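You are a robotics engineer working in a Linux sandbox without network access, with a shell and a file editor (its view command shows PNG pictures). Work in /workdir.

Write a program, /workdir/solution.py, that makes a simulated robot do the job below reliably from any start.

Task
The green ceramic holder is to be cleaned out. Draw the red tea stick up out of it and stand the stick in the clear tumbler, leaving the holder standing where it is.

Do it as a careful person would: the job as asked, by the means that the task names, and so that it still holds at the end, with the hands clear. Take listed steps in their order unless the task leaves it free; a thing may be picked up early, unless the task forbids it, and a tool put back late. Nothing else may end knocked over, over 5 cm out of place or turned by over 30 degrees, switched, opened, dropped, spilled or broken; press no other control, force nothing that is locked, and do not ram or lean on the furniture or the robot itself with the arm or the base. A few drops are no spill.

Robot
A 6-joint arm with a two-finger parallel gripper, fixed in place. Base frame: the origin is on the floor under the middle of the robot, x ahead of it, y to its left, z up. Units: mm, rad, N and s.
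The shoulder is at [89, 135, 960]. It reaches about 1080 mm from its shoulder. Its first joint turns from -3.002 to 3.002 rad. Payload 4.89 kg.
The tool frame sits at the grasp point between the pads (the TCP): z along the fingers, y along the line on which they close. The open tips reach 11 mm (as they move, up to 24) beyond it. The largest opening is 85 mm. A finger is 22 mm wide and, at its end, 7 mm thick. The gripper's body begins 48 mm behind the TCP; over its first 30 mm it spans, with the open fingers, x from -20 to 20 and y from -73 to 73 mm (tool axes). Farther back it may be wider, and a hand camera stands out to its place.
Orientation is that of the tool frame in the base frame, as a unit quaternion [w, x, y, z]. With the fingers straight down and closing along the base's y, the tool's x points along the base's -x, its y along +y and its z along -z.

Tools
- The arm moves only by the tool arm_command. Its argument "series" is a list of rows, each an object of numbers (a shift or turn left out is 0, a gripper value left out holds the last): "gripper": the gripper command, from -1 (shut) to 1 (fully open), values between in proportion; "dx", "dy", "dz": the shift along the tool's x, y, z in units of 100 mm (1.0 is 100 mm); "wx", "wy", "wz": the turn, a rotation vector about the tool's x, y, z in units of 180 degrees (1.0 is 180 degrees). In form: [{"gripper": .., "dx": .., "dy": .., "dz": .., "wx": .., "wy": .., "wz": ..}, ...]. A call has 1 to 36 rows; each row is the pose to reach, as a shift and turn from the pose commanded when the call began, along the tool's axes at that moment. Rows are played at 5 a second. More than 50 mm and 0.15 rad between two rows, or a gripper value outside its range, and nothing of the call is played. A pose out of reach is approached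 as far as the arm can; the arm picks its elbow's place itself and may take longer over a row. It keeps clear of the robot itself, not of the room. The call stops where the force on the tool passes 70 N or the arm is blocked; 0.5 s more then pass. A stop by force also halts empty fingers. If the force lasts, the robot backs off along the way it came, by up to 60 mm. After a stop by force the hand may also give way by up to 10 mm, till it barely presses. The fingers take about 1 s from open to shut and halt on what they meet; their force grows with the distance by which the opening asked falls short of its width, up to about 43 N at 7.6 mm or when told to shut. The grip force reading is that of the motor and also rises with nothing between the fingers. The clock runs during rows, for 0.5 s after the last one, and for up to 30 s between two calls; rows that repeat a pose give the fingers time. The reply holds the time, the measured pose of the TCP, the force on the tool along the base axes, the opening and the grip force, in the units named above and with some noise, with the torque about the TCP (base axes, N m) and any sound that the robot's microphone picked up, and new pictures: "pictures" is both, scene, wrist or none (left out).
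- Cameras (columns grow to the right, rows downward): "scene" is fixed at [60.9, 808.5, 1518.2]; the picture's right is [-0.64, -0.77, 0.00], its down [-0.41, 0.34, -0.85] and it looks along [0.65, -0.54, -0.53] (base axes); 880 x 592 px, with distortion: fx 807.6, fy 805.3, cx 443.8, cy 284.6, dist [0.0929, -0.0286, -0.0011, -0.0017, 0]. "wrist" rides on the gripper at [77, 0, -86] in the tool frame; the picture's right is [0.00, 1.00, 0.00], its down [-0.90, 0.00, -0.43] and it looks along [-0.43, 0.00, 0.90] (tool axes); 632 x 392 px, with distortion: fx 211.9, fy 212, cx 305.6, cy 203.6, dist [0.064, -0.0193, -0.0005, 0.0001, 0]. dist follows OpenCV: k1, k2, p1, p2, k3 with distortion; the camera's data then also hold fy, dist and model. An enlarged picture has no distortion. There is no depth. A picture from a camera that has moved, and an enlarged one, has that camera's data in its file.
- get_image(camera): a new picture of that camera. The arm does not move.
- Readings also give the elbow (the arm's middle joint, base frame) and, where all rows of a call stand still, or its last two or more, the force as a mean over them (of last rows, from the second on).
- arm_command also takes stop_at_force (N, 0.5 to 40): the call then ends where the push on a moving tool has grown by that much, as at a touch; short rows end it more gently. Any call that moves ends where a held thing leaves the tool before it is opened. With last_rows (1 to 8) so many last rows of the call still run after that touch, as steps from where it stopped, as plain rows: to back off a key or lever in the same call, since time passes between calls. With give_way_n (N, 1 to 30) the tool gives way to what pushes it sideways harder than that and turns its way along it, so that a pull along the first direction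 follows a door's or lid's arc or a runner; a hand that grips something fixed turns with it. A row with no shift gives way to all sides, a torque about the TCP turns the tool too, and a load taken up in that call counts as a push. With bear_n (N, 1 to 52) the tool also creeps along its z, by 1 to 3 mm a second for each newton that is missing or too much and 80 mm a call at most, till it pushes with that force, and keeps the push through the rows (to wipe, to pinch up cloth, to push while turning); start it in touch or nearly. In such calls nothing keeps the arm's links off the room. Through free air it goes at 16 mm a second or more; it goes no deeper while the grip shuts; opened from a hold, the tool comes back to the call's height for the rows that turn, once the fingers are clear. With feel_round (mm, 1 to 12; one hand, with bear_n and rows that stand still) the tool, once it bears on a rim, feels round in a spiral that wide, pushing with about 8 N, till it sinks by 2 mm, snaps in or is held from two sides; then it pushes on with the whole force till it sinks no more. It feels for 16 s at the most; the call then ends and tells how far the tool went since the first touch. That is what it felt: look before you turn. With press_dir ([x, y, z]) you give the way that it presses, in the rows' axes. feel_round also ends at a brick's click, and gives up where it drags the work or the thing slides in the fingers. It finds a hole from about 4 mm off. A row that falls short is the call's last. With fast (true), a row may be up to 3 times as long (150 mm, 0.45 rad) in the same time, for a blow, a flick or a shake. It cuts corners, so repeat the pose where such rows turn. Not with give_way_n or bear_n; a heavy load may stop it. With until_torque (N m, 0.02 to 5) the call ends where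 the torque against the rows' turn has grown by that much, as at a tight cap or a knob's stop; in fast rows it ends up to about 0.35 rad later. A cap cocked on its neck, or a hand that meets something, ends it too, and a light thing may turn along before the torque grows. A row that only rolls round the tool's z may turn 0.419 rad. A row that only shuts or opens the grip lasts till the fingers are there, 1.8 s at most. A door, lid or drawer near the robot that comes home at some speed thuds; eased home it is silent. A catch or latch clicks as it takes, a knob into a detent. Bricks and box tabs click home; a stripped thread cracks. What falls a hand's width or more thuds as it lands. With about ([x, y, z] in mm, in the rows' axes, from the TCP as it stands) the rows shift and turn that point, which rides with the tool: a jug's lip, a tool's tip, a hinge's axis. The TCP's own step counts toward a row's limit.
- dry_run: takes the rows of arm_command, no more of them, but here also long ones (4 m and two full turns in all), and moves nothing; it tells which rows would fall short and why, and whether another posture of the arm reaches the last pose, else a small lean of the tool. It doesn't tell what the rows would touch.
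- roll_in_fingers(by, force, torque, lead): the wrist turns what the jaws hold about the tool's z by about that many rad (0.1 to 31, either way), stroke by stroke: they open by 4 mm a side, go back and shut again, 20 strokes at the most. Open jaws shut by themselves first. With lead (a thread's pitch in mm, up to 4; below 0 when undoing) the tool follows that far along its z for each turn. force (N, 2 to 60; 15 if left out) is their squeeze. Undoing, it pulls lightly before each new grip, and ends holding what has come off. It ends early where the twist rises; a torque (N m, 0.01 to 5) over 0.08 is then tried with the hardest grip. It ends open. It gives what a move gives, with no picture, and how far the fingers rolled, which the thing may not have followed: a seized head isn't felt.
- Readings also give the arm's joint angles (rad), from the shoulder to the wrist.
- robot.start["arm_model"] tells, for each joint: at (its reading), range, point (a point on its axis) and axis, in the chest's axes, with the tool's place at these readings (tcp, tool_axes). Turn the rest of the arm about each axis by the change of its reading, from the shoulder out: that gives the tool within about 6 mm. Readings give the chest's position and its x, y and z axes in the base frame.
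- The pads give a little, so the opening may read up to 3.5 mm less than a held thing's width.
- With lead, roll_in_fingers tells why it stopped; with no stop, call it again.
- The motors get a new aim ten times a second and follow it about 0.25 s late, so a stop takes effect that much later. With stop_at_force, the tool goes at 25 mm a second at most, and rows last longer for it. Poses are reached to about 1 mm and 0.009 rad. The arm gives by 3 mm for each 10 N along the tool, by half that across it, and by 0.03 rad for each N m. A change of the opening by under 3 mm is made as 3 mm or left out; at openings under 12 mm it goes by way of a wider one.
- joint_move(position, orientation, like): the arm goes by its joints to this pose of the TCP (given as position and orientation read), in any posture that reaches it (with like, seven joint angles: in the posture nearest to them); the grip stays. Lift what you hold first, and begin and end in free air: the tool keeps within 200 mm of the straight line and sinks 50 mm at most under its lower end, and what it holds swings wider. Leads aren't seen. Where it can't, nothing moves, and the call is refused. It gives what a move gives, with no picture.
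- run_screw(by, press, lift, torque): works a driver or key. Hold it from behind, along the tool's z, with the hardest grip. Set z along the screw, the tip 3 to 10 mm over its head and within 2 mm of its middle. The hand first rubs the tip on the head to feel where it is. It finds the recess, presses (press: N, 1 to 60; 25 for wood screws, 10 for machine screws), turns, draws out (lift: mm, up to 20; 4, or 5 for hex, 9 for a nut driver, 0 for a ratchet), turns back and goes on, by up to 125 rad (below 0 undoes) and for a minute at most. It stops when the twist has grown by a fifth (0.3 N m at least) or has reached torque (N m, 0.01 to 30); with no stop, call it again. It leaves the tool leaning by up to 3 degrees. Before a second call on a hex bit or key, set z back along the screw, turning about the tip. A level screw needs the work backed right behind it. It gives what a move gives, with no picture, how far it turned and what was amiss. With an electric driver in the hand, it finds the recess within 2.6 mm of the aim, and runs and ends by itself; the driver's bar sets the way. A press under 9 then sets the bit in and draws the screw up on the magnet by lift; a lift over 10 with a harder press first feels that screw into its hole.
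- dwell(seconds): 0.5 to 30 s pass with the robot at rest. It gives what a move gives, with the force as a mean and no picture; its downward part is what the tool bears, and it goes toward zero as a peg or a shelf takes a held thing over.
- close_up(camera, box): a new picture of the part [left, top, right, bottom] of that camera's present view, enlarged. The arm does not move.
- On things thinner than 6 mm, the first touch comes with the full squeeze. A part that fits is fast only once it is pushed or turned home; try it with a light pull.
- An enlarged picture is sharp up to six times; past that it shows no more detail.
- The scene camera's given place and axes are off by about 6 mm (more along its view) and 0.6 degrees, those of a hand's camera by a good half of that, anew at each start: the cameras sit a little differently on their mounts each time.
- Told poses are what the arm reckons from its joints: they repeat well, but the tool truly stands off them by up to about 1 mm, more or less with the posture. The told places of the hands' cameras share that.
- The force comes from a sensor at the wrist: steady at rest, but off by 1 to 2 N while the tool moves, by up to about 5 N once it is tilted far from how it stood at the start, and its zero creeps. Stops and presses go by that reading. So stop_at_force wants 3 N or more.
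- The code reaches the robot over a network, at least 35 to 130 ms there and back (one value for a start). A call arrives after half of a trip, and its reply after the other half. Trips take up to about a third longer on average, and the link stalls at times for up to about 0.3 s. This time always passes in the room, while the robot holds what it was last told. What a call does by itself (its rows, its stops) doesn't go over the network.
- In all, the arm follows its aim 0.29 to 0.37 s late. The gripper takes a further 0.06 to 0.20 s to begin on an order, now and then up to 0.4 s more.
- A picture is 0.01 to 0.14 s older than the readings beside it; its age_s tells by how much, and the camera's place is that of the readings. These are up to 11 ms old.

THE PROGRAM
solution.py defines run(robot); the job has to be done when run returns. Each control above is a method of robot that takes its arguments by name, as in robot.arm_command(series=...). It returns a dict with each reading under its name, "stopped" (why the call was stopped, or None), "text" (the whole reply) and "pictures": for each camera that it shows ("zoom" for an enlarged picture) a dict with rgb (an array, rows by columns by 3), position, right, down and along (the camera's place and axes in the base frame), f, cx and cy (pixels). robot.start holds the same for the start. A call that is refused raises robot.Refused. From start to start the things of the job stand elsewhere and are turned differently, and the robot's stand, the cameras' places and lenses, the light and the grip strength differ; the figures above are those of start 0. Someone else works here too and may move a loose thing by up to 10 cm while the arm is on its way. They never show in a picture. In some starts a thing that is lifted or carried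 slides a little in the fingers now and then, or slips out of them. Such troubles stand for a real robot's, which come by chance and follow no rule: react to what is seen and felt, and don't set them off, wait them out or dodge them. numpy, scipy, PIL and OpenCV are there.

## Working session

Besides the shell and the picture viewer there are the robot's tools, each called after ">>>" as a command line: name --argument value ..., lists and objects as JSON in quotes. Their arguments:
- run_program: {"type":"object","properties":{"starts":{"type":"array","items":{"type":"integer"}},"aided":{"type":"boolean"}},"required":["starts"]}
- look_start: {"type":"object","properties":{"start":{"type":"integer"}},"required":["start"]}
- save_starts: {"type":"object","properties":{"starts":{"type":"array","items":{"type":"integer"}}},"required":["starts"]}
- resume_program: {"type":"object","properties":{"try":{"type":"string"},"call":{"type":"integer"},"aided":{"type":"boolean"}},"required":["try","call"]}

Start 0 reads:
time: 0.0
position: [471.7, 47.7, 1249.7]
orientation: [0.0, 0.0, 1.0, 0.0]
contact_force: [0.0, 0.0, 0.0]
moment: [0.0, 0.0, 0.0]
opening: 85.3
grasp_force: 0.0
joint angles: [-0.215, -0.195, 0.0, 1.47, 1.274, 1.571, -0.215]
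elbow: [-19.0, 24.0, 1376.8]
chest position: [-0.0, -0.0, 960.0]
chest axes: [[1.0, -0.0002, 0.0], [0.0002, 1.0, 0.0], [0.0, 0.0, 1.0]]
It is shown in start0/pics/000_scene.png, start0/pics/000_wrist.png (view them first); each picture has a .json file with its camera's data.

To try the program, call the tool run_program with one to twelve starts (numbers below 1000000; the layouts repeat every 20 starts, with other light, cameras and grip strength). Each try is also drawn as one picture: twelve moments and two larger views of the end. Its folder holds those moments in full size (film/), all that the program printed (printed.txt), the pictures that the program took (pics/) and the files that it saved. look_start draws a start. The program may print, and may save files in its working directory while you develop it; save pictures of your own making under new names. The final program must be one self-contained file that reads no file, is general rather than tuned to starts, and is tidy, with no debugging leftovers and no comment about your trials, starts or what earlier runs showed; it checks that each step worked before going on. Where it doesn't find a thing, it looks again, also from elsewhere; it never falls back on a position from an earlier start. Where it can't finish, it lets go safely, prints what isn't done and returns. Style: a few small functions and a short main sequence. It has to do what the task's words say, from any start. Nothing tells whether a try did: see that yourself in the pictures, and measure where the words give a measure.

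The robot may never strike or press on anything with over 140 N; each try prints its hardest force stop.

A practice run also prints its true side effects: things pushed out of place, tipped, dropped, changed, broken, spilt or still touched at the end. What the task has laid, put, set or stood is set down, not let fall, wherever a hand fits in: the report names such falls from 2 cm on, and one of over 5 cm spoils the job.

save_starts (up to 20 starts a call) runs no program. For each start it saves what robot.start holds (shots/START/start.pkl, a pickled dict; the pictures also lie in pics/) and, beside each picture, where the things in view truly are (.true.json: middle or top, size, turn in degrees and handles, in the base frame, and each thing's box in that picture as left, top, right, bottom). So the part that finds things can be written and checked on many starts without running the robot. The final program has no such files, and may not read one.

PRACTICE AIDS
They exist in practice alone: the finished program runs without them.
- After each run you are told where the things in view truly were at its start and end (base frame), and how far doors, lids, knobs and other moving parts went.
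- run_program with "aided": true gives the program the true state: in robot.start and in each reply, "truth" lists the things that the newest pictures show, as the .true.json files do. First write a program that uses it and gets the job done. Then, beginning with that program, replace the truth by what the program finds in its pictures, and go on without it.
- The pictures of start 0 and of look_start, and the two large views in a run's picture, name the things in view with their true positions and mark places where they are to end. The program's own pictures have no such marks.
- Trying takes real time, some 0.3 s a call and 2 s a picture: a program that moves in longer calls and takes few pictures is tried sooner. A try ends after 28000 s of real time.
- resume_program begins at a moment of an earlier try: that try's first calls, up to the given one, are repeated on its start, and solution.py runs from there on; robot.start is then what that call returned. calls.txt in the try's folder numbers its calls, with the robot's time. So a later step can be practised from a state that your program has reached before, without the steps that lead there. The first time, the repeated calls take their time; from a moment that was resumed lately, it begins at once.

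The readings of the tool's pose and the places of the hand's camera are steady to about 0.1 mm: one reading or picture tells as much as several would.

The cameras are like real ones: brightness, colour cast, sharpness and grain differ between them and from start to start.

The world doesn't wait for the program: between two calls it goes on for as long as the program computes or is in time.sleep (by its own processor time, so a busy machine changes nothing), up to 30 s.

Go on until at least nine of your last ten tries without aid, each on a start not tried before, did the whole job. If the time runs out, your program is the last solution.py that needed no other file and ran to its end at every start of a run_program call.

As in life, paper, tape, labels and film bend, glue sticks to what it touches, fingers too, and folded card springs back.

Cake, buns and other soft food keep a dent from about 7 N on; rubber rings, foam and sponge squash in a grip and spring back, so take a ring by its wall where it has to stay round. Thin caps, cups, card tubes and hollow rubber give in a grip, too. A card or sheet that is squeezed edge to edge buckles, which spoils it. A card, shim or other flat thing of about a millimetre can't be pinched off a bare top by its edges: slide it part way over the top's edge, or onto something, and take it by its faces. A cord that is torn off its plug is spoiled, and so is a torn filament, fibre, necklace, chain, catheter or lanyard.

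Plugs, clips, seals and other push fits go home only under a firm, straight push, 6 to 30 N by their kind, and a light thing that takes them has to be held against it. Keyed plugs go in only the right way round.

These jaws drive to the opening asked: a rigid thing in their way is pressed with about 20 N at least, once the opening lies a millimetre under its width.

```bash
cd /workdir; ls -laR . | head -50; cat start0/pics/*.json
```

```text
.:
total 16
drwxr-xr-x  4 agent agent 4096 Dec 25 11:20 .
drwxr-xr-x 22 root  root  4096 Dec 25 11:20 ..
drwxr-xr-x  2 agent agent 4096 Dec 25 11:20 pics
drwxr-xr-x  3 agent agent 4096 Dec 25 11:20 start0

./pics:
total 8
drwxr-xr-x 2 agent agent 4096 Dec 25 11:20 .
drwxr-xr-x 4 agent agent 4096 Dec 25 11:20 ..

./start0:
total 12
drwxr-xr-x 3 agent agent 4096 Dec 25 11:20 .
drwxr-xr-x 4 agent agent 4096 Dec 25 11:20 ..
drwxr-xr-x 2 agent agent 4096 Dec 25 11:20 pics

./start0/pics:
total 980
drwxr-xr-x 2 agent agent   4096 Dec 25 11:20 .
drwxr-xr-x 3 agent agent   4096 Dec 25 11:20 ..
-rw-r--r-- 1 agent agent    275 Jan  1  1970 000_scene.json
-rw-r--r-- 1 agent agent 627296 Jan  1  1970 000_scene.png
-rw-r--r-- 1 agent agent    265 Jan  1  1970 000_wrist.json
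-rw-r--r-- 1 agent agent 355856 Jan  1  1970 000_wrist.png
{"position": [60.9, 808.5, 1518.2], "right": [-0.6353, -0.7722, 0.0], "down": [-0.4113, 0.3383, -0.8464], "along": [0.6536, -0.5377, -0.5325], "f": 807.6, "cx": 443.8, "cy": 284.6, "fy": 805.3, "dist": [0.0929, -0.0286, -0.0011, -0.0017, 0], "model": "radial", "age_s": 0.03}{"position": [394.9, 46.1, 1335.9], "right": [-0.001, 1.0, 0.0013], "down": [0.9029, 0.0004, 0.43], "along": [0.43, 0.0016, -0.9029], "f": 211.9, "cx": 305.6, "cy": 203.6, "fy": 212.0, "dist": [0.064, -0.0193, -0.0005, 0.0001, 0], "model": "radial", "age_s": 0.027}
```

View /workdir/start0/pics/000_scene.png

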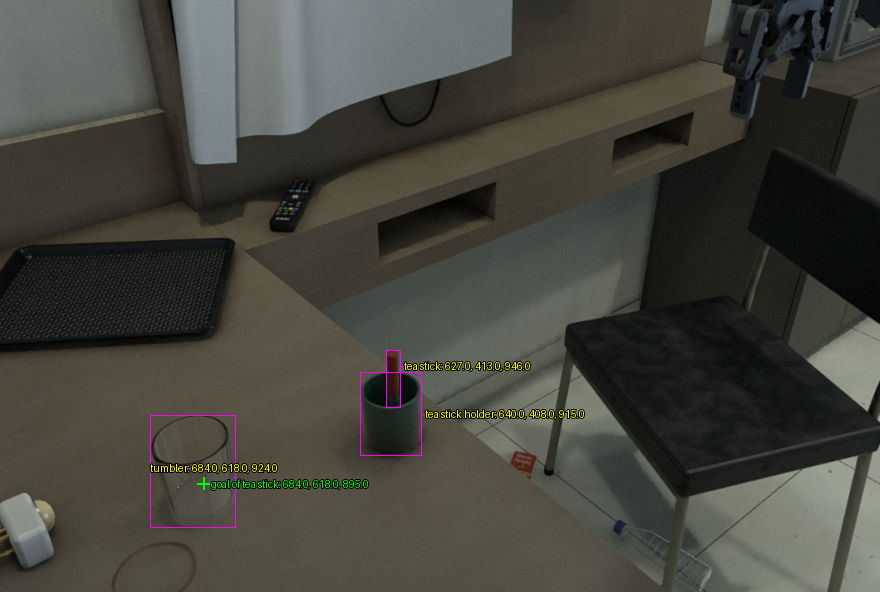

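View /workdir/start0/pics/000_wrist.png

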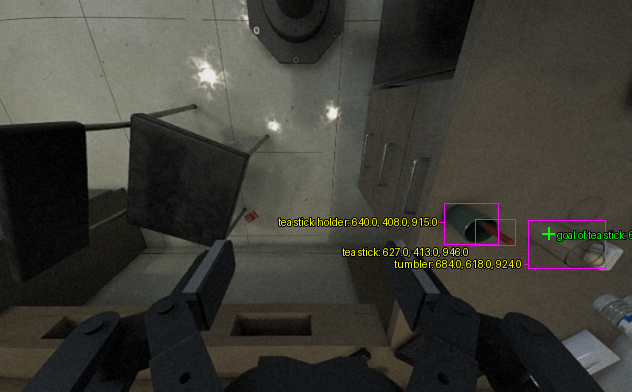

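>>> save_starts --starts '[0,1,2,3,4,5,6,7,8,9,10,11,12,13,14,15,16,17,18,19]'

```text
shots/0: start.pkl, pics/000_scene.true.json, pics/000_wrist.true.json
shots/1: start.pkl, pics/000_scene.true.json, pics/000_wrist.true.json
shots/2: start.pkl, pics/000_scene.true.json, pics/000_wrist.true.json
shots/3: start.pkl, pics/000_scene.true.json, pics/000_wrist.true.json
shots/4: start.pkl, pics/000_scene.true.json, pics/000_wrist.true.json
shots/5: start.pkl, pics/000_scene.true.json, pics/000_wrist.true.json
shots/6: start.pkl, pics/000_scene.true.json, pics/000_wrist.true.json
shots/7: start.pkl, pics/000_scene.true.json, pics/000_wrist.true.json
shots/8: start.pkl, pics/000_scene.true.json, pics/000_wrist.true.json
shots/9: start.pkl, pics/000_scene.true.json, pics/000_wrist.true.json
shots/10: start.pkl, pics/000_scene.true.json, pics/000_wrist.true.json
shots/11: start.pkl, pics/000_scene.true.json, pics/000_wrist.true.json
shots/12: start.pkl, pics/000_scene.true.json, pics/000_wrist.true.json
shots/13: start.pkl, pics/000_scene.true.json, pics/000_wrist.true.json
shots/14: start.pkl, pics/000_scene.true.json, pics/000_wrist.true.json
shots/15: start.pkl, pics/000_scene.true.json, pics/000_wrist.true.json
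shots/16: start.pkl, pics/000_scene.true.json, pics/000_wrist.true.json
shots/17: start.pkl, pics/000_scene.true.json, pics/000_wrist.true.json
shots/18: start.pkl, pics/000_scene.true.json, pics/000_wrist.true.json
shots/19: start.pkl, pics/000_scene.true.json, pics/000_wrist.true.json
```

```bash
cd /workdir; ls -R shots/0; cat shots/0/pics/*.true.json; python3 -c "
import pickle
s=pickle.load(open('shots/0/start.pkl','rb'))
for k,v in s.items():
    if k=='pictures':
        for c,p in v.items(): print(c,{a:(b if a!='rgb' else b.shape) for a,b in p.items()})
    else: print(k,':',v)
"; nproc; free -g; python3 -c "import cv2,scipy,numpy,sys;print(cv2.__version__,scipy.__version__,numpy.__version__,sys.version)"
```

```text
shots/0:
pics
start.pkl

shots/0/pics:
000_scene.json
000_scene.png
000_scene.true.json
000_wrist.json
000_wrist.png
000_wrist.true.json
{"time_s": 0.0, "things": [{"name": "tea stick", "centre": [627.0, 413.0, 946.0], "size": [12.0, 12.0, 125.0], "yaw": 158.0, "tilt": 0, "foot_top_z": [884.0, 1009.0], "box": [386, 350, 400, 407]}, {"name": "tumbler", "centre": [684.0, 618.0, 924.0], "size": [72.0, 70.0, 88.0], "yaw": -62.0, "tilt": 0, "foot_top_z": [880.0, 968.0], "box": [150, 415, 235, 527]}, {"name": "tea stick holder", "centre": [640.0, 408.0, 915.0], "size": [66.0, 66.0, 70.0], "yaw": 158.0, "tilt": 0, "foot_top_z": [880.0, 950.0], "box": [360, 372, 421, 455]}]}{"time_s": 0.0, "things": [{"name": "tea stick", "centre": [627.0, 413.0, 946.0], "size": [12.0, 12.0, 125.0], "yaw": 158.0, "tilt": 0, "foot_top_z": [884.0, 1009.0], "box": [475, 219, 515, 245]}, {"name": "tumbler", "centre": [684.0, 618.0, 924.0], "size": [72.0, 70.0, 88.0], "yaw": -62.0, "tilt": 0, "foot_top_z": [880.0, 968.0], "box": [528, 220, 605, 268]}, {"name": "tea stick holder",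 "centre": [640.0, 408.0, 915.0], "size": [66.0, 66.0, 70.0], "yaw": 158.0, "tilt": 0, "foot_top_z": [880.0, 950.0], "box": [444, 203, 498, 244]}]}stopped : None
text : time: 0.0
position: [471.7, 47.7, 1249.7]
orientation: [0.0, 0.0, 1.0, 0.0]
contact_force: [0.0, 0.0, 0.0]
moment: [0.0, 0.0, 0.0]
opening: 85.3
grasp_force: 0.0
joint angles: [-0.215, -0.195, 0.0, 1.47, 1.274, 1.571, -0.215]
elbow: [-19.0, 24.0, 1376.8]
chest position: [-0.0, -0.0, 960.0]
chest axes: [[1.0, -0.0002, 0.0], [0.0002, 1.0, 0.0], [0.0, 0.0, 1.0]]
time : 0.0
position : [471.7, 47.7, 1249.7]
orientation : [0.0, 0.0, 1.0, 0.0]
contact_force : [0.0, 0.0, 0.0]
moment : [0.0, 0.0, 0.0]
opening : 85.3
grasp_force : 0.0
joint angles : [-0.215, -0.195, 0.0, 1.47, 1.274, 1.571, -0.215]
elbow : [-19.0, 24.0, 1376.8]
chest position : [-0.0, -0.0, 960.0]
chest axes : [[1.0, -0.0002, 0.0], [0.0002, 1.0, 0.0], [0.0, 0.0, 1.0]]
scene {'position': array([  60.9,  808.5, 1518.2]), 'right': array([-0.6353, -0.7722,  0.    ]), 'down': array([-0.4113,  0.3383, -0.8464]), 'along': array([ 0.6536, -0.5377, -0.5325]), 'f': 807.6, 'cx': 443.8, 'cy': 284.6, 'fy': 805.3, 'dist': array([ 0.0929, -0.0286, -0.0011, -0.0017,  0.    ]), 'model': 'radial', 'age_s': 0.03, 'rgb': (592, 880, 3)}
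wrist {'position': array([ 394.9,   46.1, 1335.9]), 'right': array([-0.001 ,  1.    ,  0.0013]), 'down': array([9.029e-01, 4.000e-04, 4.300e-01]), 'along': array([ 0.43  ,  0.0016, -0.9029]), 'f': 211.9, 'cx': 305.6, 'cy': 203.6, 'fy': 212.0, 'dist': array([ 0.064 , -0.0193, -0.0005,  0.0001,  0.    ]), 'model': 'radial', 'age_s': 0.027, 'rgb': (392, 632, 3)}
arm_model : {'at': [-0.21398, -0.19513, 0.0, 1.46887, 1.27339, 1.57115, -0.21433], 'range': [[-2.96706, 2.96706], [-1.65806, 1.95477], [0.0, 0.0], [0.03491, 2.86234], [-1.15192, 4.76475], [-2.96706, 2.96706], [-3.05433, 3.05433]], 'point': [[60.0, 0.0, 0.0], [89.3, 134.9, 0.0], [89.3, 134.9, 0.0], [-19.1, 24.3, 416.9], [347.2, -55.2, 531.7], [374.2, 68.9, 531.7], [471.9, 47.6, 431.7]], 'axis': [[0.0, 0.0, 1.0], [0.2123, 0.9772, 0.0], [0.0, 0.0, 0.0], [0.2123, 0.9772, 0.0], [-0.2123, -0.9772, 0.0], [-0.9772, 0.2123, 0.0003], [-0.0004, -0.0003, -1.0]], 'slides': [False, False, False, False, False, False, False], 'tcp': [471.8, 47.6, 289.6], 'tool_axes': [[-1.0, -0.0003, 0.0004], [-0.0003, 1.0, -0.0003], [-0.0004, -0.0003, -1.0]]}
2
               total        used        free      shared  buff/cache   available
Mem:               3           0           3           0           0           3
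Swap:              0           0           0
4.12.0 1.16.1 2.3.5 3.13.15 (main, Aug  5 2026, 12:25:43) [GCC 15.3.0]
```

```bash
cd /workdir; cat > tabulate.py <<'E'
import pickle,json,numpy as np,cv2
ims=[];ws=[]
for i in range(20):
    s=pickle.load(open(f'shots/{i}/start.pkl','rb'))
    t=json.load(open(f'shots/{i}/pics/000_scene.true.json'))['things']
    print(i,s['position'],s['orientation'],s['chest position'],s['scene']['position'],s['scene']['along'],s['scene']['f'],s['scene']['rgb'].shape,s['wrist']['f'],s['wrist']['rgb'].shape, s['wrist']['position'])
    for x in t: print('    ',x['name'],x['centre'],x['size'],x['yaw'],x['tilt'],x['foot_top_z'],x['box'])
    ims.append(cv2.resize(s['scene']['rgb'],(660,444),interpolation=cv2.INTER_AREA)); ws.append(cv2.resize(s['wrist']['rgb'],(632,392)))
for k in range(0,20,9):
    a=ims[k:k+9]; a+= [np.zeros_like(a[0])]*(9-len(a))
    cv2.imwrite(f'/tmp/sc{k//9}.png',np.vstack([np.hstack(a[j:j+3]) for j in (0,3,6)])[...,::-1])
    a=ws[k:k+9]; a+= [np.zeros_like(a[0])]*(9-len(a))
    cv2.imwrite(f'/tmp/wr{k//9}.png',np.vstack([np.hstack(a[j:j+3]) for j in (0,3,6)])[...,::-1])
E
python3 tabulate.py; mkdir -p dev; mv tabulate.py dev/tab.py
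```

```text
Traceback (most recent call last):
  File "/workdir/tabulate.py", line 6, in <module>
    print(i,s['position'],s['orientation'],s['chest position'],s['scene']['position'],s['scene']['along'],s['scene']['f'],s['scene']['rgb'].shape,s['wrist']['f'],s['wrist']['rgb'].shape, s['wrist']['position'])
                                                               ~^^^^^^^^^
KeyError: 'scene'
```

View /tmp/sc0.png

```text
The path /tmp/sc0.png does not exist. Please provide a valid path.
```

View /tmp/sc1.png

```text
The path /tmp/sc1.png does not exist. Please provide a valid path.
```

```bash
cd /workdir; sed -i "s/s\['scene'\]/s['pictures']['scene']/g; s/s\['wrist'\]/s['pictures']['wrist']/g" dev/tab.py; python3 dev/tab.py
```

```text
0 [471.7, 47.7, 1249.7] [0.0, 0.0, 1.0, 0.0] [-0.0, -0.0, 960.0] [  60.9  808.5 1518.2] [ 0.6536 -0.5377 -0.5325] 807.6 (592, 880, 3) 211.9 (392, 632, 3) [ 394.9   46.1 1335.9]
     tea stick [627.0, 413.0, 946.0] [12.0, 12.0, 125.0] 158.0 0 [884.0, 1009.0] [386, 350, 400, 407]
     tumbler [684.0, 618.0, 924.0] [72.0, 70.0, 88.0] -62.0 0 [880.0, 968.0] [150, 415, 235, 527]
     tea stick holder [640.0, 408.0, 915.0] [66.0, 66.0, 70.0] 158.0 0 [880.0, 950.0] [360, 372, 421, 455]
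1 [156.4, 448.1, 1199.2] [0.0, 0.0, 1.0, 0.0] [0.0, 0.0, 960.1] [1116.   890.1 1651.3] [-0.6331 -0.3663 -0.682 ] 658.8 (592, 880, 3) 211.9 (392, 632, 3) [  80.4  447.3 1285.7]
     tea stick [482.0, 710.0, 946.0] [12.0, 12.0, 125.0] -68.0 0 [884.0, 1009.0] [548, 306, 563, 354]
     tumbler [848.0, 616.0, 924.0] [72.0, 70.0, 88.0] -24.0 0 [880.0, 968.0] [312, 480, 381, 574]
     tea stick holder [477.0, 723.0, 915.0] [66.0, 66.0, 70.0] -68.0 0 [880.0, 950.0] [537, 323, 587, 387]
     mug [195.0, 720.0, 928.0] [108.0, 74.0, 88.0] -75.0 0 [884.0, 972.0] [594, 209, 664, 275]Traceback (most recent call last):
  File "/workdir/dev/tab.py", line 7, in <module>
    for x in t: print('    ',x['name'],x['centre'],x['size'],x['yaw'],x['tilt'],x['foot_top_z'],x['box'])
                                                   ~^^^^^^^^
KeyError: 'size'
```

View /tmp/sc0.png

```text
The path /tmp/sc0.png does not exist. Please provide a valid path.
```

View /tmp/sc1.png

```text
The path /tmp/sc1.png does not exist. Please provide a valid path.
```

```bash
cd /workdir; sed -i "s/for x in t: print.*/for x in t: print('    ',*[f'{v}' for k,v in x.items()])/" dev/tab.py; python3 dev/tab.py
```

```text
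0 [471.7, 47.7, 1249.7] [0.0, 0.0, 1.0, 0.0] [-0.0, -0.0, 960.0] [  60.9  808.5 1518.2] [ 0.6536 -0.5377 -0.5325] 807.6 (592, 880, 3) 211.9 (392, 632, 3) [ 394.9   46.1 1335.9]
     tea stick [627.0, 413.0, 946.0] [12.0, 12.0, 125.0] 158.0 0 [884.0, 1009.0] [386, 350, 400, 407]
     tumbler [684.0, 618.0, 924.0] [72.0, 70.0, 88.0] -62.0 0 [880.0, 968.0] [150, 415, 235, 527]
     tea stick holder [640.0, 408.0, 915.0] [66.0, 66.0, 70.0] 158.0 0 [880.0, 950.0] [360, 372, 421, 455]
1 [156.4, 448.1, 1199.2] [0.0, 0.0, 1.0, 0.0] [0.0, 0.0, 960.1] [1116.   890.1 1651.3] [-0.6331 -0.3663 -0.682 ] 658.8 (592, 880, 3) 211.9 (392, 632, 3) [  80.4  447.3 1285.7]
     tea stick [482.0, 710.0, 946.0] [12.0, 12.0, 125.0] -68.0 0 [884.0, 1009.0] [548, 306, 563, 354]
     tumbler [848.0, 616.0, 924.0] [72.0, 70.0, 88.0] -24.0 0 [880.0, 968.0] [312, 480, 381, 574]
     tea stick holder [477.0, 723.0, 915.0] [66.0, 66.0, 70.0] -68.0 0 [880.0, 950.0] [537, 323, 587, 387]
     mug [195.0, 720.0, 928.0] [108.0, 74.0, 88.0] -75.0 0 [884.0, 972.0] [[208.0, 672.0, 935.0]] [594, 209, 664, 275]
     kettle switch [-12.0, 683.0, 918.0] [[-10.0, 679.0, 922.0]] turns [0.87, 0.5, 0.0] [-32.0, 717.0, 918.0] 0.0 [0.0, 14.0] [633, 176, 660, 185]
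     kettle lid [-64.0, 781.0, 1095.0] [[-81.0, 780.0, 1118.0]] turns [0.0, 1.0, 0.0] [-6.0, 780.0, 1095.0] -0.0 [0.0, 82.0] [692, 72, 767, 113]
     mug [325.0, 720.0, 928.0] [108.0, 74.0, 88.0] -110.0 0 [884.0, 972.0] [[308.0, 673.0, 935.0]] [571, 255, 636, 326]
2 [422.6, 215.3, 1209.2] [0.0, 0.0, 1.0, 0.001] [0.1, 0.2, 959.8] [1335.6 -130.4 1726.5] [-0.5965  0.202  -0.7768] 550.7 (592, 880, 3) 211.9 (392, 632, 3) [ 346.7  216.6 1293.8]
     tea stick [630.0, 191.0, 946.0] [12.0, 12.0, 125.0] -16.0 0 [884.0, 1009.0] [483, 202, 492, 232]
     tumbler [1117.0, -28.0, 924.0] [72.0, 70.0, 88.0] 78.0 0 [880.0, 968.0] [434, 473, 490, 544]
     tea stick holder [617.0, 195.0, 915.0] [66.0, 66.0, 70.0] -16.0 0 [880.0, 950.0] [468, 209, 503, 256]
     mug [647.0, 442.0, 928.0] [108.0, 74.0, 88.0] -120.0 0 [884.0, 972.0] [[622.0, 399.0, 935.0]] [577, 184, 637, 239]
3 [220.9, 419.9, 1204.6] [0.0, 0.0, 1.0, 0.0] [0.0, 0.1, 959.8] [ -42.9  661.  1578.1] [ 0.7259 -0.3538 -0.5898] 807.6 (592, 880, 3) 211.9 (392, 632, 3) [ 144.   418.9 1291.2]
     tea stick [673.0, 493.0, 946.0] [12.0, 12.0, 125.0] 5.0 0 [884.0, 1009.0] [304, 319, 322, 385]
     tumbler [541.0, 441.0, 924.0] [72.0, 70.0, 88.0] -44.0 0 [880.0, 968.0] [364, 384, 432, 485]
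     tea stick holder [659.0, 492.0, 915.0] [66.0, 66.0, 70.0] 5.0 0 [880.0, 950.0] [290, 349, 351, 429]
4 [128.4, 457.0, 1248.8] [0.001, 0.001, 1.0, 0.0] [-0.0, 0.0, 960.1] [1039.3  314.7 1593.9] [-0.7381  0.1464 -0.6586] 628.3 (592, 880, 3) 211.9 (392, 632, 3) [  52.4  457.4 1334.9]
     tea stick [274.0, 433.0, 946.0] [12.0, 12.0, 125.0] -20.0 0 [884.0, 1009.0] [422, 227, 431, 266]
     tumbler [689.0, 507.0, 924.0] [72.0, 70.0, 88.0] 175.0 0 [880.0, 968.0] [517, 445, 586, 540]
     tea stick holder [261.0, 438.0, 915.0] [66.0, 66.0, 70.0] -20.0 0 [880.0, 950.0] [408, 241, 449, 297]
     mug [95.0, 670.0, 928.0] [108.0, 74.0, 88.0] -75.0 0 [884.0, 972.0] [[108.0, 622.0, 935.0]] [510, 161, 567, 219]
     mug [225.0, 670.0, 928.0] [108.0, 74.0, 88.0] -110.0 0 [884.0, 972.0] [[208.0, 623.0, 935.0]] [526, 203, 593, 268]
     kettle lid [-164.0, 731.0, 1095.0] [[-181.0, 730.0, 1118.0]] turns [0.0, 1.0, 0.0] [-106.0, 730.0, 1095.0] -0.0 [0.0, 82.0] [507, 29, 566, 62]
     kettle switch [-112.0, 633.0, 918.0] [[-110.0, 629.0, 922.0]] turns [0.87, 0.5, 0.0] [-132.0, 667.0, 918.0] 0.0 [0.0, 14.0] [482, 139, 504, 151]
5 [257.6, 390.7, 1243.7] [0.0, 0.0, 1.0, 0.0] [-0.0, -0.0, 960.1] [ 759.6  -48.9 1627.6] [-0.3644  0.6048 -0.7081] 807.6 (592, 880, 3) 211.9 (392, 632, 3) [ 182.3  390.5 1329.9]
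     tea stick [476.0, 424.0, 946.0] [12.0, 12.0, 125.0] -152.0 0 [884.0, 1009.0] [436, 325, 449, 388]
     tumbler [690.0, 444.0, 924.0] [72.0, 70.0, 88.0] 161.0 0 [880.0, 968.0] [597, 399, 682, 505]
     tea stick holder [488.0, 430.0, 915.0] [66.0, 66.0, 70.0] -152.0 0 [880.0, 950.0] [425, 343, 486, 428]
6 [67.8, 382.0, 1282.8] [0.0, 0.0, 1.0, 0.0] [-0.0, -0.1, 960.0] [ 629.8 -111.4 1577.4] [-0.4084  0.6584 -0.6322] 783.0 (592, 880, 3) 211.9 (392, 632, 3) [  -8.9  380.7 1369. ]
     tea stick [333.0, 529.0, 946.0] [12.0, 12.0, 125.0] 24.0 0 [884.0, 1009.0] [511, 286, 526, 344]
     tumbler [514.0, 380.0, 924.0] [72.0, 70.0, 88.0] -36.0 0 [880.0, 968.0] [571, 443, 655, 555]
     tea stick holder [320.0, 523.0, 915.0] [66.0, 66.0, 70.0] 24.0 0 [880.0, 950.0] [476, 309, 534, 386]
7 [159.2, 486.1, 1200.3] [0.0, 0.0, 1.0, 0.0] [-0.1, -0.2, 960.0] [ 950.1  145.5 1669.4] [-0.5505  0.3397 -0.7626] 621.2 (592, 880, 3) 211.9 (392, 632, 3) [  82.   485.  1286.4]
     tea stick [552.0, 634.0, 946.0] [12.0, 12.0, 125.0] -169.0 0 [884.0, 1009.0] [581, 268, 601, 316]
     tumbler [727.0, 376.0, 924.0] [72.0, 70.0, 88.0] 69.0 0 [880.0, 968.0] [488, 448, 551, 532]
     tea stick holder [566.0, 637.0, 915.0] [66.0, 66.0, 70.0] -169.0 0 [880.0, 950.0] [568, 286, 620, 347]
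     mug [145.0, 720.0, 928.0] [108.0, 74.0, 88.0] -75.0 0 [884.0, 972.0] [[158.0, 672.0, 935.0]] [463, 113, 510, 173]
     mug [275.0, 720.0, 928.0] [108.0, 74.0, 88.0] -110.0 0 [884.0, 972.0] [[258.0, 673.0, 935.0]] [495, 152, 557, 215]
     kettle switch [-63.0, 683.0, 918.0] [[-60.0, 679.0, 922.0]] turns [0.87, 0.5, 0.0] [-82.0, 717.0, 918.0] 0.0 [0.0, 14.0] [404, 96, 424, 112]
     kettle lid [-115.0, 781.0, 1095.0] [[-131.0, 780.0, 1118.0]] turns [0.0, 1.0, 0.0] [-56.0, 780.0, 1095.0] -0.0 [0.0, 82.0] [407, -23, 468, 13]
8 [360.7, 382.8, 1221.9] [0.0, 0.0, 1.0, 0.0] [-0.2, -0.0, 960.0] [ 939.5  554.1 1693.8] [-0.5739 -0.0041 -0.8189] 807.6 (592, 880, 3) 211.9 (392, 632, 3) [ 283.2  381.9 1308. ]
     tea stick [536.0, 519.0, 946.0] [12.0, 12.0, 125.0] 126.0 0 [884.0, 1009.0] [403, 342, 418, 408]
     tumbler [650.0, 682.0, 924.0] [72.0, 70.0, 88.0] 0.0 0 [880.0, 968.0] [537, 442, 620, 542]
     tea stick holder [544.0, 508.0, 915.0] [66.0, 66.0, 70.0] 126.0 0 [880.0, 950.0] [368, 356, 432, 440]
9 [437.9, 202.6, 1239.8] [0.0, -0.001, 1.0, -0.001] [0.1, -0.2, 959.9] [ 215.8  964.6 1763.1] [ 0.1967 -0.6147 -0.7639] 768.9 (592, 880, 3) 211.9 (392, 632, 3) [ 359.5  202.3 1326.1]
     tea stick [157.0, 442.0, 946.0] [12.0, 12.0, 125.0] 157.0 0 [884.0, 1009.0] [617, 378, 644, 425]
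     tumbler [608.0, 667.0, 924.0] [72.0, 70.0, 88.0] 8.0 0 [880.0, 968.0] [156, 431, 237, 521]
     tea stick holder [170.0, 437.0, 915.0] [66.0, 66.0, 70.0] 157.0 0 [880.0, 950.0] [583, 378, 647, 453]
10 [536.6, -24.2, 1182.5] [0.0, 0.001, 1.0, 0.0] [-0.0, 0.1, 960.0] [1028.9  511.2 1784.4] [-0.4971 -0.1642 -0.852 ] 807.6 (592, 880, 3) 211.9 (392, 632, 3) [ 460.1  -25.5 1268.9]
     tea stick [589.0, 414.0, 946.0] [12.0, 12.0, 125.0] -119.0 0 [884.0, 1009.0] [478, 304, 492, 362]
     tumbler [702.0, 645.0, 924.0] [72.0, 70.0, 88.0] -21.0 0 [880.0, 968.0] [622, 444, 704, 531]
     tea stick holder [596.0, 426.0, 915.0] [66.0, 66.0, 70.0] -119.0 0 [880.0, 950.0] [464, 316, 521, 390]
11 [538.1, 78.6, 1189.0] [0.0, 0.003, 1.0, 0.002] [-0.1, -0.1, 960.1] [ 789.8  776.  1583.4] [-0.3315 -0.6234 -0.7081] 785.2 (592, 880, 3) 211.9 (392, 632, 3) [ 460.5   79.6 1275.3]
     tea stick [596.0, 436.0, 946.0] [12.0, 12.0, 125.0] -5.0 0 [884.0, 1009.0] [450, 433, 465, 499]
     tumbler [688.0, 440.0, 924.0] [72.0, 70.0, 88.0] -89.0 0 [880.0, 968.0] [322, 475, 407, 594]
     tea stick holder [582.0, 437.0, 915.0] [66.0, 66.0, 70.0] -5.0 0 [880.0, 950.0] [434, 440, 506, 539]
12 [329.2, 341.6, 1239.1] [0.0, 0.0, 1.0, 0.0] [0.0, 0.0, 960.1] [1025.2  723.5 1670.6] [-0.6068 -0.2556 -0.7526] 624.4 (592, 880, 3) 211.9 (392, 632, 3) [ 252.7  340.6 1325.2]
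     tea stick [285.0, 527.0, 946.0] [12.0, 12.0, 125.0] 42.0 0 [884.0, 1009.0] [505, 199, 516, 236]
     tumbler [755.0, 626.0, 924.0] [72.0, 70.0, 88.0] 64.0 0 [880.0, 968.0] [426, 473, 489, 559]
     tea stick holder [274.0, 518.0, 915.0] [66.0, 66.0, 70.0] 42.0 0 [880.0, 950.0] [485, 210, 526, 265]
13 [120.3, 368.9, 1270.5] [0.0, 0.0, 1.0, 0.0] [-0.1, -0.1, 960.0] [ 674.9 -135.8 1533.1] [-0.3245  0.8186 -0.474 ] 767.6 (592, 880, 3) 211.9 (392, 632, 3) [  44.1  367.6 1356.8]
     tea stick [339.0, 547.0, 946.0] [12.0, 12.0, 125.0] 55.0 0 [884.0, 1009.0] [386, 370, 399, 432]
     tumbler [731.0, 778.0, 924.0] [72.0, 70.0, 88.0] 173.0 0 [880.0, 968.0] [710, 350, 777, 435]
     tea stick holder [331.0, 536.0, 915.0] [66.0, 66.0, 70.0] 55.0 0 [880.0, 950.0] [356, 400, 412, 478]
14 [164.6, 444.9, 1262.9] [0.0, 0.0, 1.0, 0.0] [-0.0, 0.1, 959.9] [1042.9  625.9 1593.4] [-0.7383 -0.1662 -0.6537] 630.0 (592, 880, 3) 211.9 (392, 632, 3) [  87.6  443.9 1348.6]
     tea stick [530.0, 648.0, 946.0] [12.0, 12.0, 125.0] -119.0 0 [884.0, 1009.0] [535, 386, 554, 445]
     tumbler [680.0, 515.0, 924.0] [72.0, 70.0, 88.0] -40.0 0 [880.0, 968.0] [378, 469, 444, 566]
     tea stick holder [537.0, 660.0, 915.0] [66.0, 66.0, 70.0] -119.0 0 [880.0, 950.0] [522, 406, 581, 480]
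15 [299.4, 367.5, 1236.8] [0.001, 0.0, 1.0, 0.0] [0.1, 0.2, 960.0] [  64.5  848.8 1495.6] [ 0.621  -0.6068 -0.4962] 807.6 (592, 880, 3) 211.9 (392, 632, 3) [ 221.4  367.5 1323.1]
     tea stick [661.0, 571.0, 946.0] [12.0, 12.0, 125.0] 99.0 0 [884.0, 1009.0] [208, 391, 233, 455]
     tumbler [627.0, 454.0, 924.0] [72.0, 70.0, 88.0] -160.0 0 [880.0, 968.0] [304, 372, 374, 477]
     tea stick holder [663.0, 557.0, 915.0] [66.0, 66.0, 70.0] 99.0 0 [880.0, 950.0] [199, 414, 276, 510]
     mug [325.0, 670.0, 928.0] [108.0, 74.0, 88.0] -110.0 0 [884.0, 972.0] [[308.0, 623.0, 935.0]]
16 [344.5, 282.3, 1194.6] [0.0, 0.0, 1.0, 0.0] [0.1, 0.0, 960.1] [ 819.7  806.5 1644.3] [-0.3501 -0.539  -0.7661] 763.5 (592, 880, 3) 211.9 (392, 632, 3) [ 266.7  282.9 1280.9]
     tea stick [651.0, 425.0, 946.0] [12.0, 12.0, 125.0] -71.0 0 [884.0, 1009.0] [367, 371, 387, 441]
     tumbler [699.0, 533.0, 924.0] [72.0, 70.0, 88.0] 94.0 0 [880.0, 968.0] [349, 473, 429, 578]
     tea stick holder [646.0, 438.0, 915.0] [66.0, 66.0, 70.0] -71.0 0 [880.0, 950.0] [355, 387, 421, 474]
17 [422.8, 103.0, 1191.1] [0.0, -0.001, 1.0, -0.001] [0.1, -0.2, 960.1] [ 827.8 -168.4 1627.5] [-0.3689  0.7263 -0.58  ] 807.6 (592, 880, 3) 211.9 (392, 632, 3) [ 346.2  101.6 1277.4]
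     tea stick [556.0, 659.0, 946.0] [12.0, 12.0, 125.0] -87.0 0 [884.0, 1009.0] [526, 285, 539, 330]
     tumbler [779.0, 598.0, 924.0] [72.0, 70.0, 88.0] -134.0 0 [880.0, 968.0] [652, 371, 723, 463]
     tea stick holder [555.0, 673.0, 915.0] [66.0, 66.0, 70.0] -87.0 0 [880.0, 950.0] [508, 303, 559, 370]
18 [500.1, 260.3, 1195.9] [0.001, -0.001, 1.0, 0.0] [0.1, 0.2, 959.9] [-168.7  726.4 1468. ] [ 0.8162 -0.3644 -0.4483] 807.6 (592, 880, 3) 211.9 (392, 632, 3) [ 422.2  261.2 1282.2]
     tea stick [554.0, 695.0, 946.0] [12.0, 12.0, 125.0] 120.0 0 [884.0, 1009.0] [171, 395, 195, 458]
     tumbler [474.0, 434.0, 924.0] [72.0, 70.0, 88.0] 147.0 0 [880.0, 968.0] [415, 392, 484, 494]
     tea stick holder [561.0, 683.0, 915.0] [66.0, 66.0, 70.0] 120.0 0 [880.0, 950.0] [163, 420, 238, 512]
19 [382.1, 304.7, 1215.6] [0.0, 0.0, 1.0, 0.0] [-0.1, 0.2, 960.0] [-199.5  488.8 1539.9] [ 0.807  -0.1181 -0.5786] 749.1 (592, 880, 3) 211.9 (392, 632, 3) [ 306.2  305.9 1302. ]
     tea stick [321.0, 481.0, 946.0] [12.0, 12.0, 125.0] 11.0 0 [884.0, 1009.0] [371, 415, 390, 496]
     tumbler [572.0, 580.0, 924.0] [72.0, 70.0, 88.0] -148.0 0 [880.0, 968.0] [256, 292, 319, 377]
     tea stick holder [307.0, 478.0, 915.0] [66.0, 66.0, 70.0] 11.0 0 [880.0, 950.0] [351, 447, 420, 542]
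```

View /tmp/sc0.png

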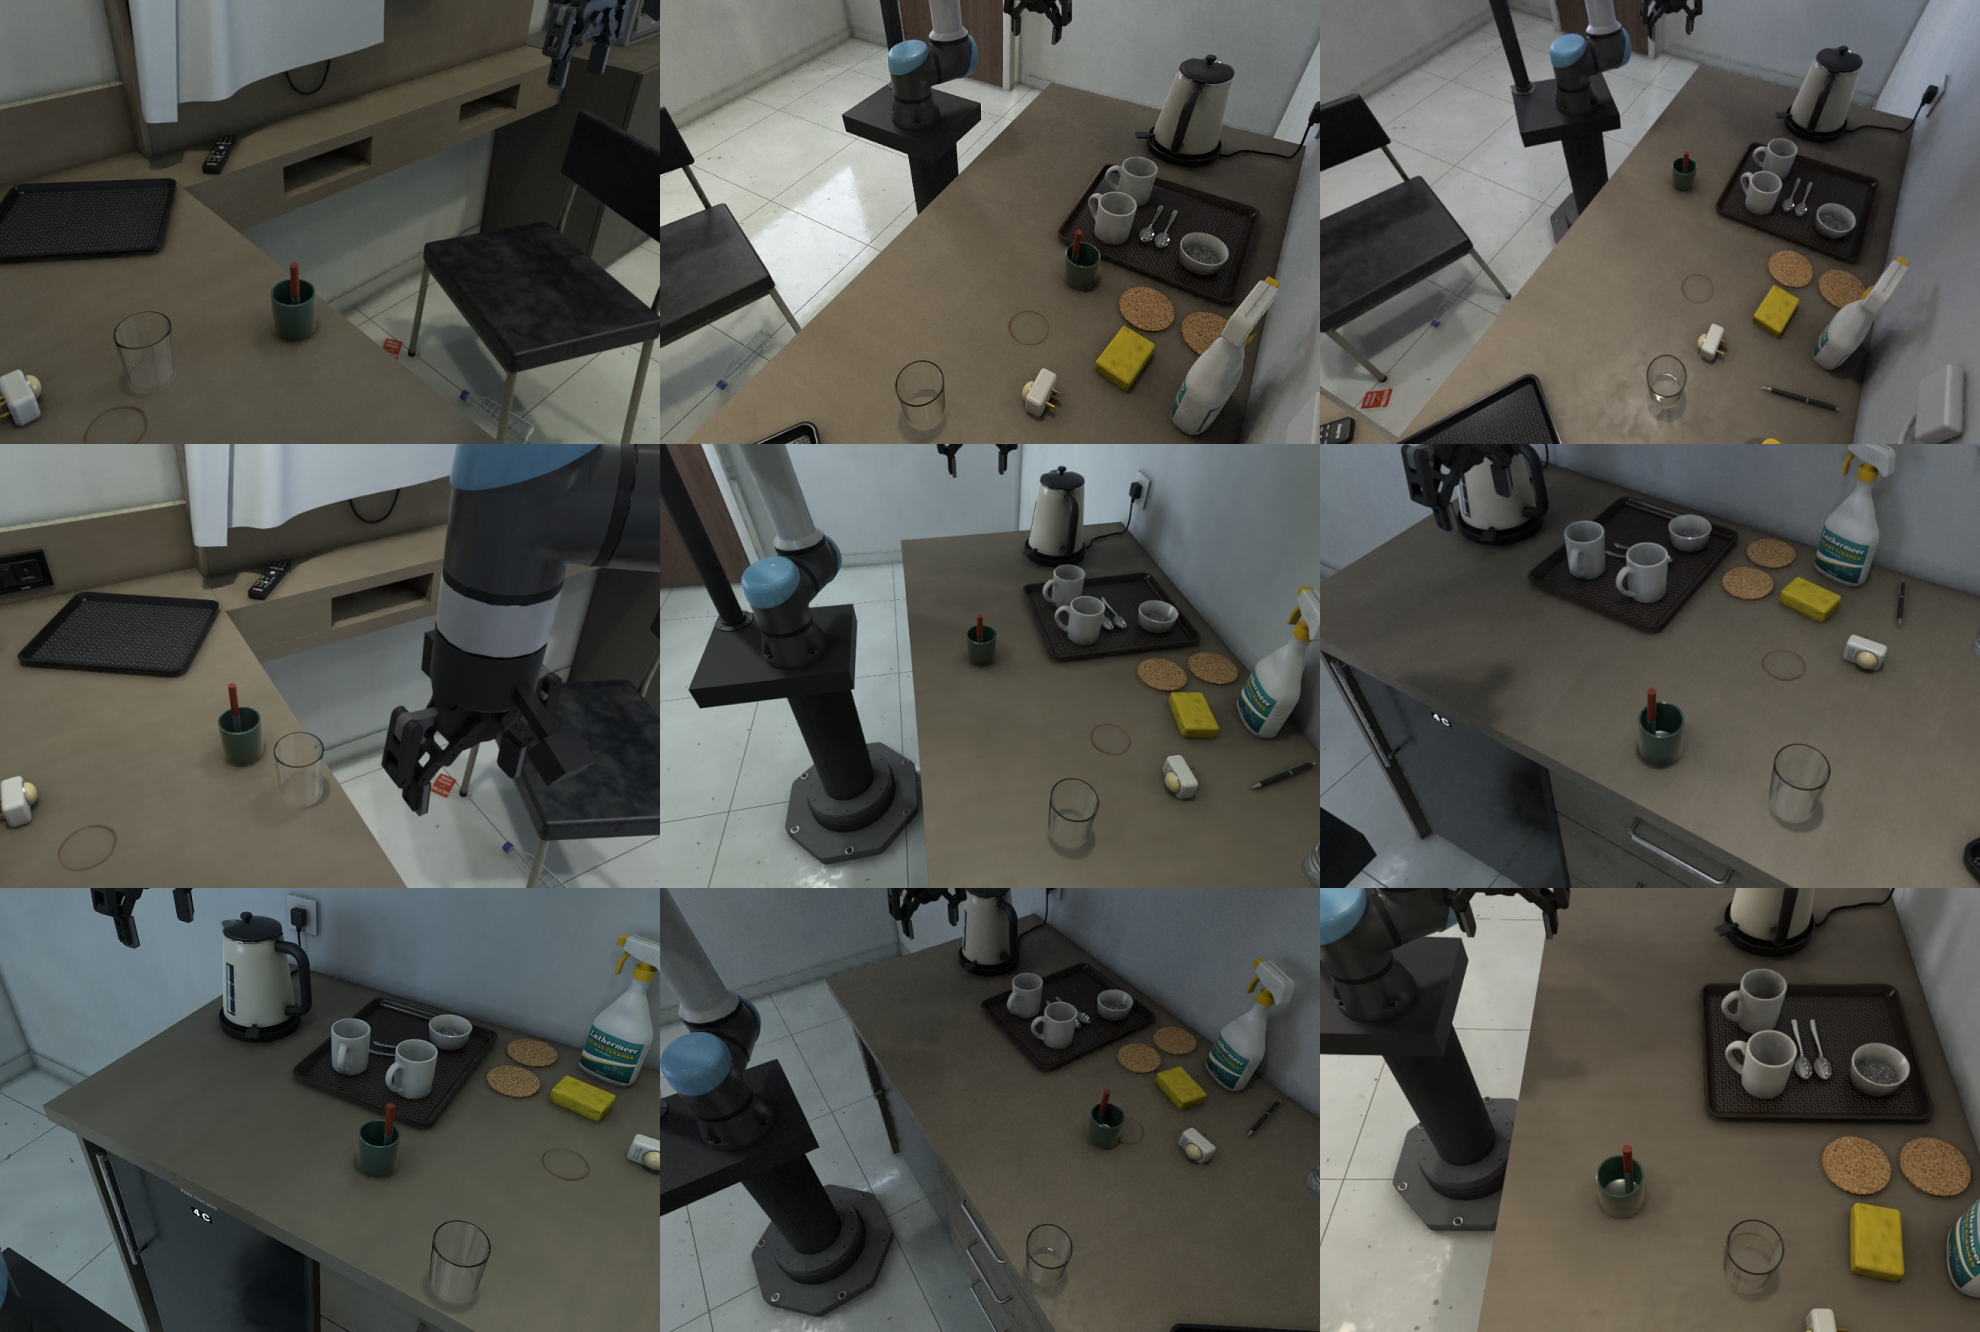

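View /tmp/sc1.png

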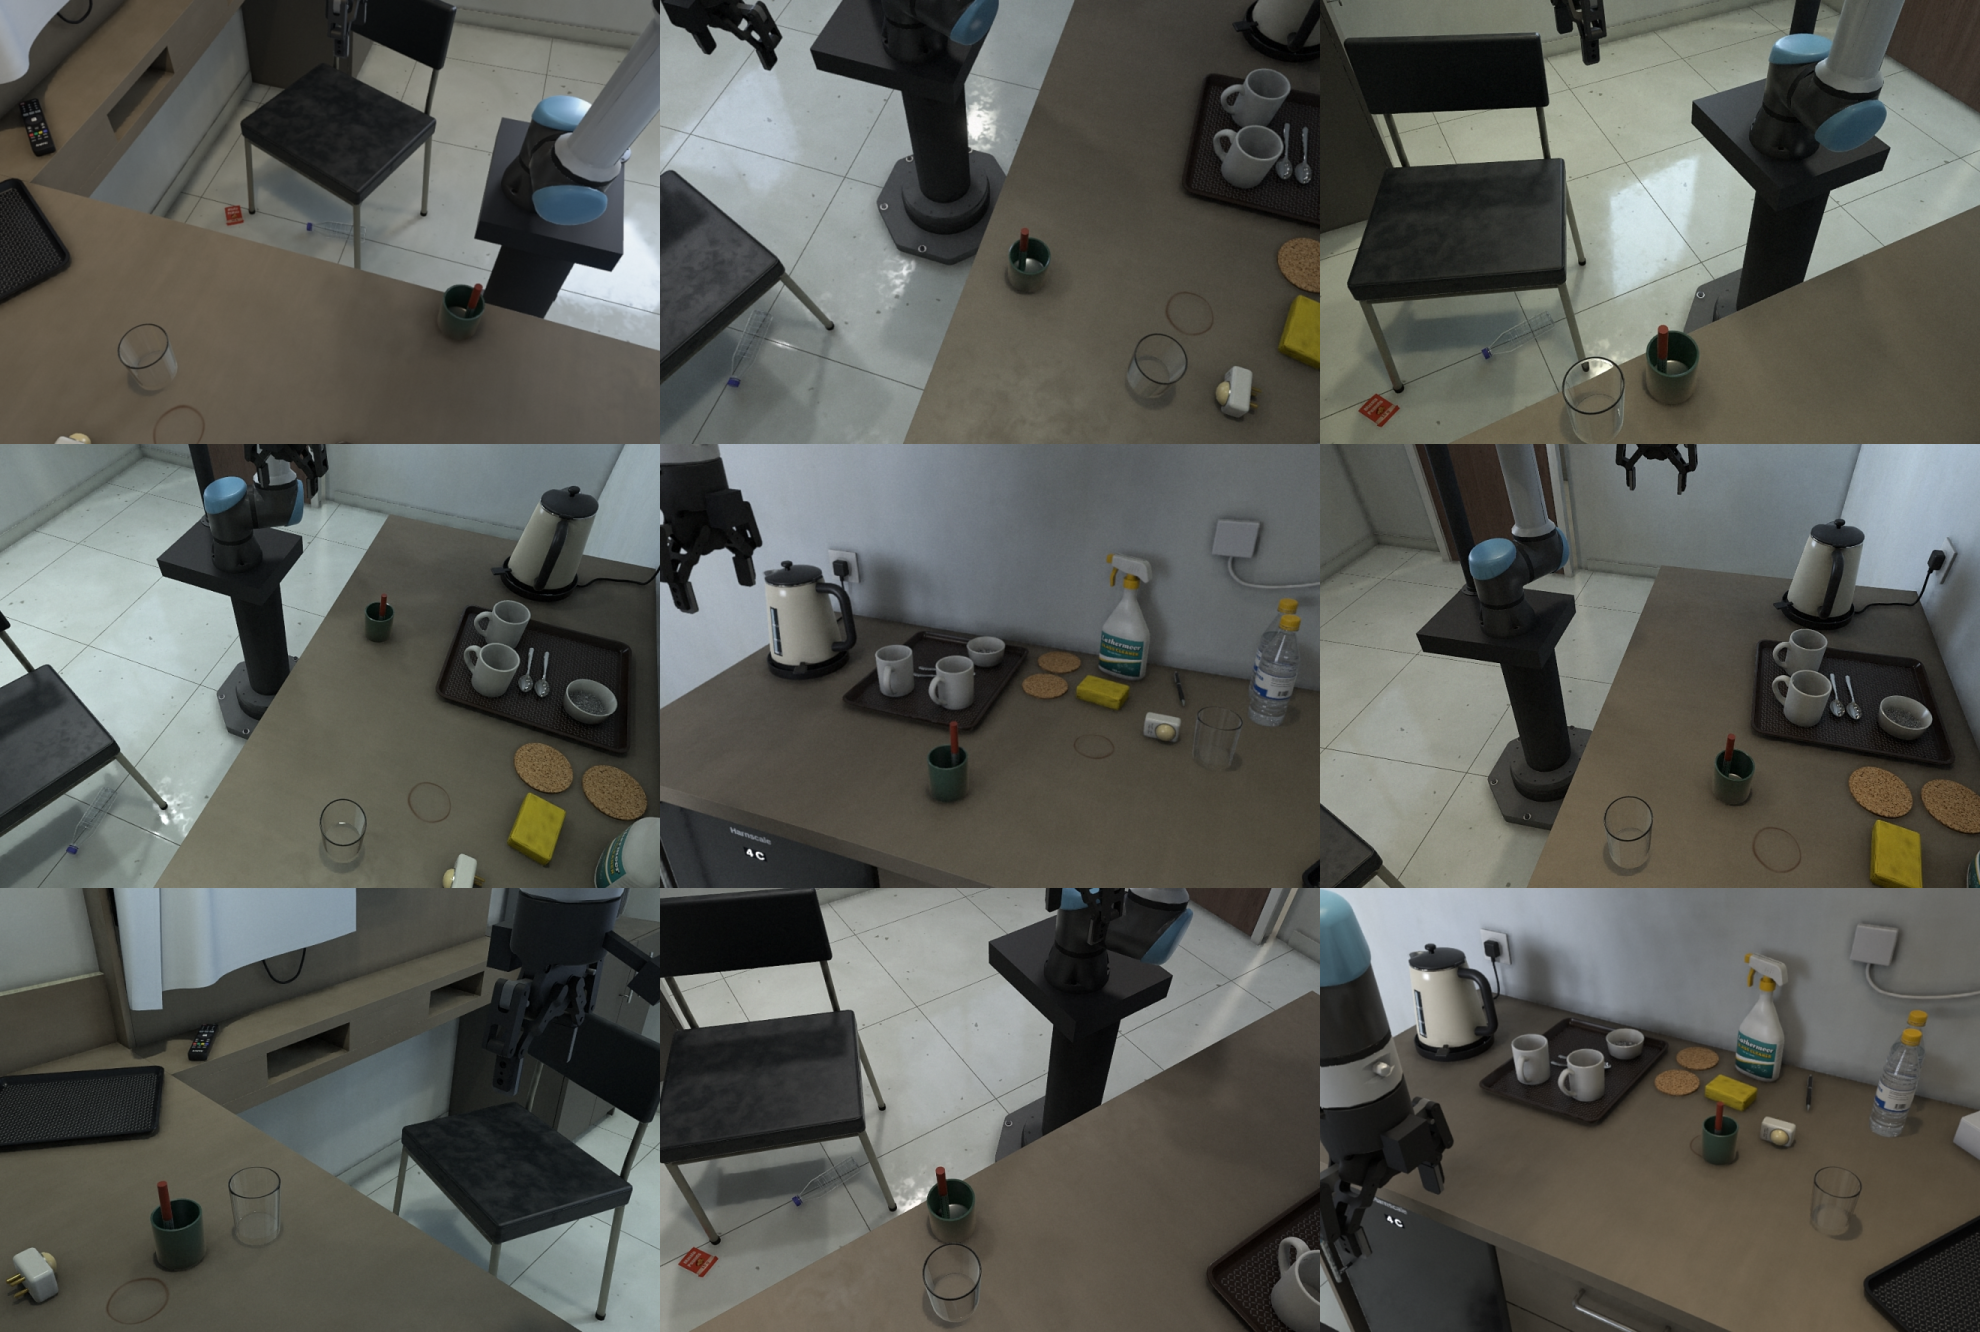

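```bash
cd /workdir; cat > dev/crops.py <<'E'
import pickle,json,numpy as np,cv2
H=[];T=[]
for i in range(20):
    s=pickle.load(open(f'shots/{i}/start.pkl','rb'))
    t={x['name']:x for x in json.load(open(f'shots/{i}/pics/000_scene.true.json'))['things']}
    im=cv2.copyMakeBorder(s['pictures']['scene']['rgb'],100,100,100,100,cv2.BORDER_CONSTANT)
    for L,n,dy in((H,'tea stick holder',-15),(T,'tumbler',0)):
        b=t[n]['box'];x=(b[0]+b[2])//2+100;y=(b[1]+b[3])//2+100+dy
        L.append(cv2.resize(im[y-70:y+70,x-55:x+55],None,fx=2.5,fy=2.5,interpolation=cv2.INTER_CUBIC))
for L,n in((H,'H'),(T,'T')):
    L.append(L[0]*0)
    cv2.imwrite(f'/tmp/{n}.png',np.vstack([np.hstack(L[j:j+7]) for j in (0,7,14)])[...,::-1])
E
python3 dev/crops.py
```

```text
(no output)
```

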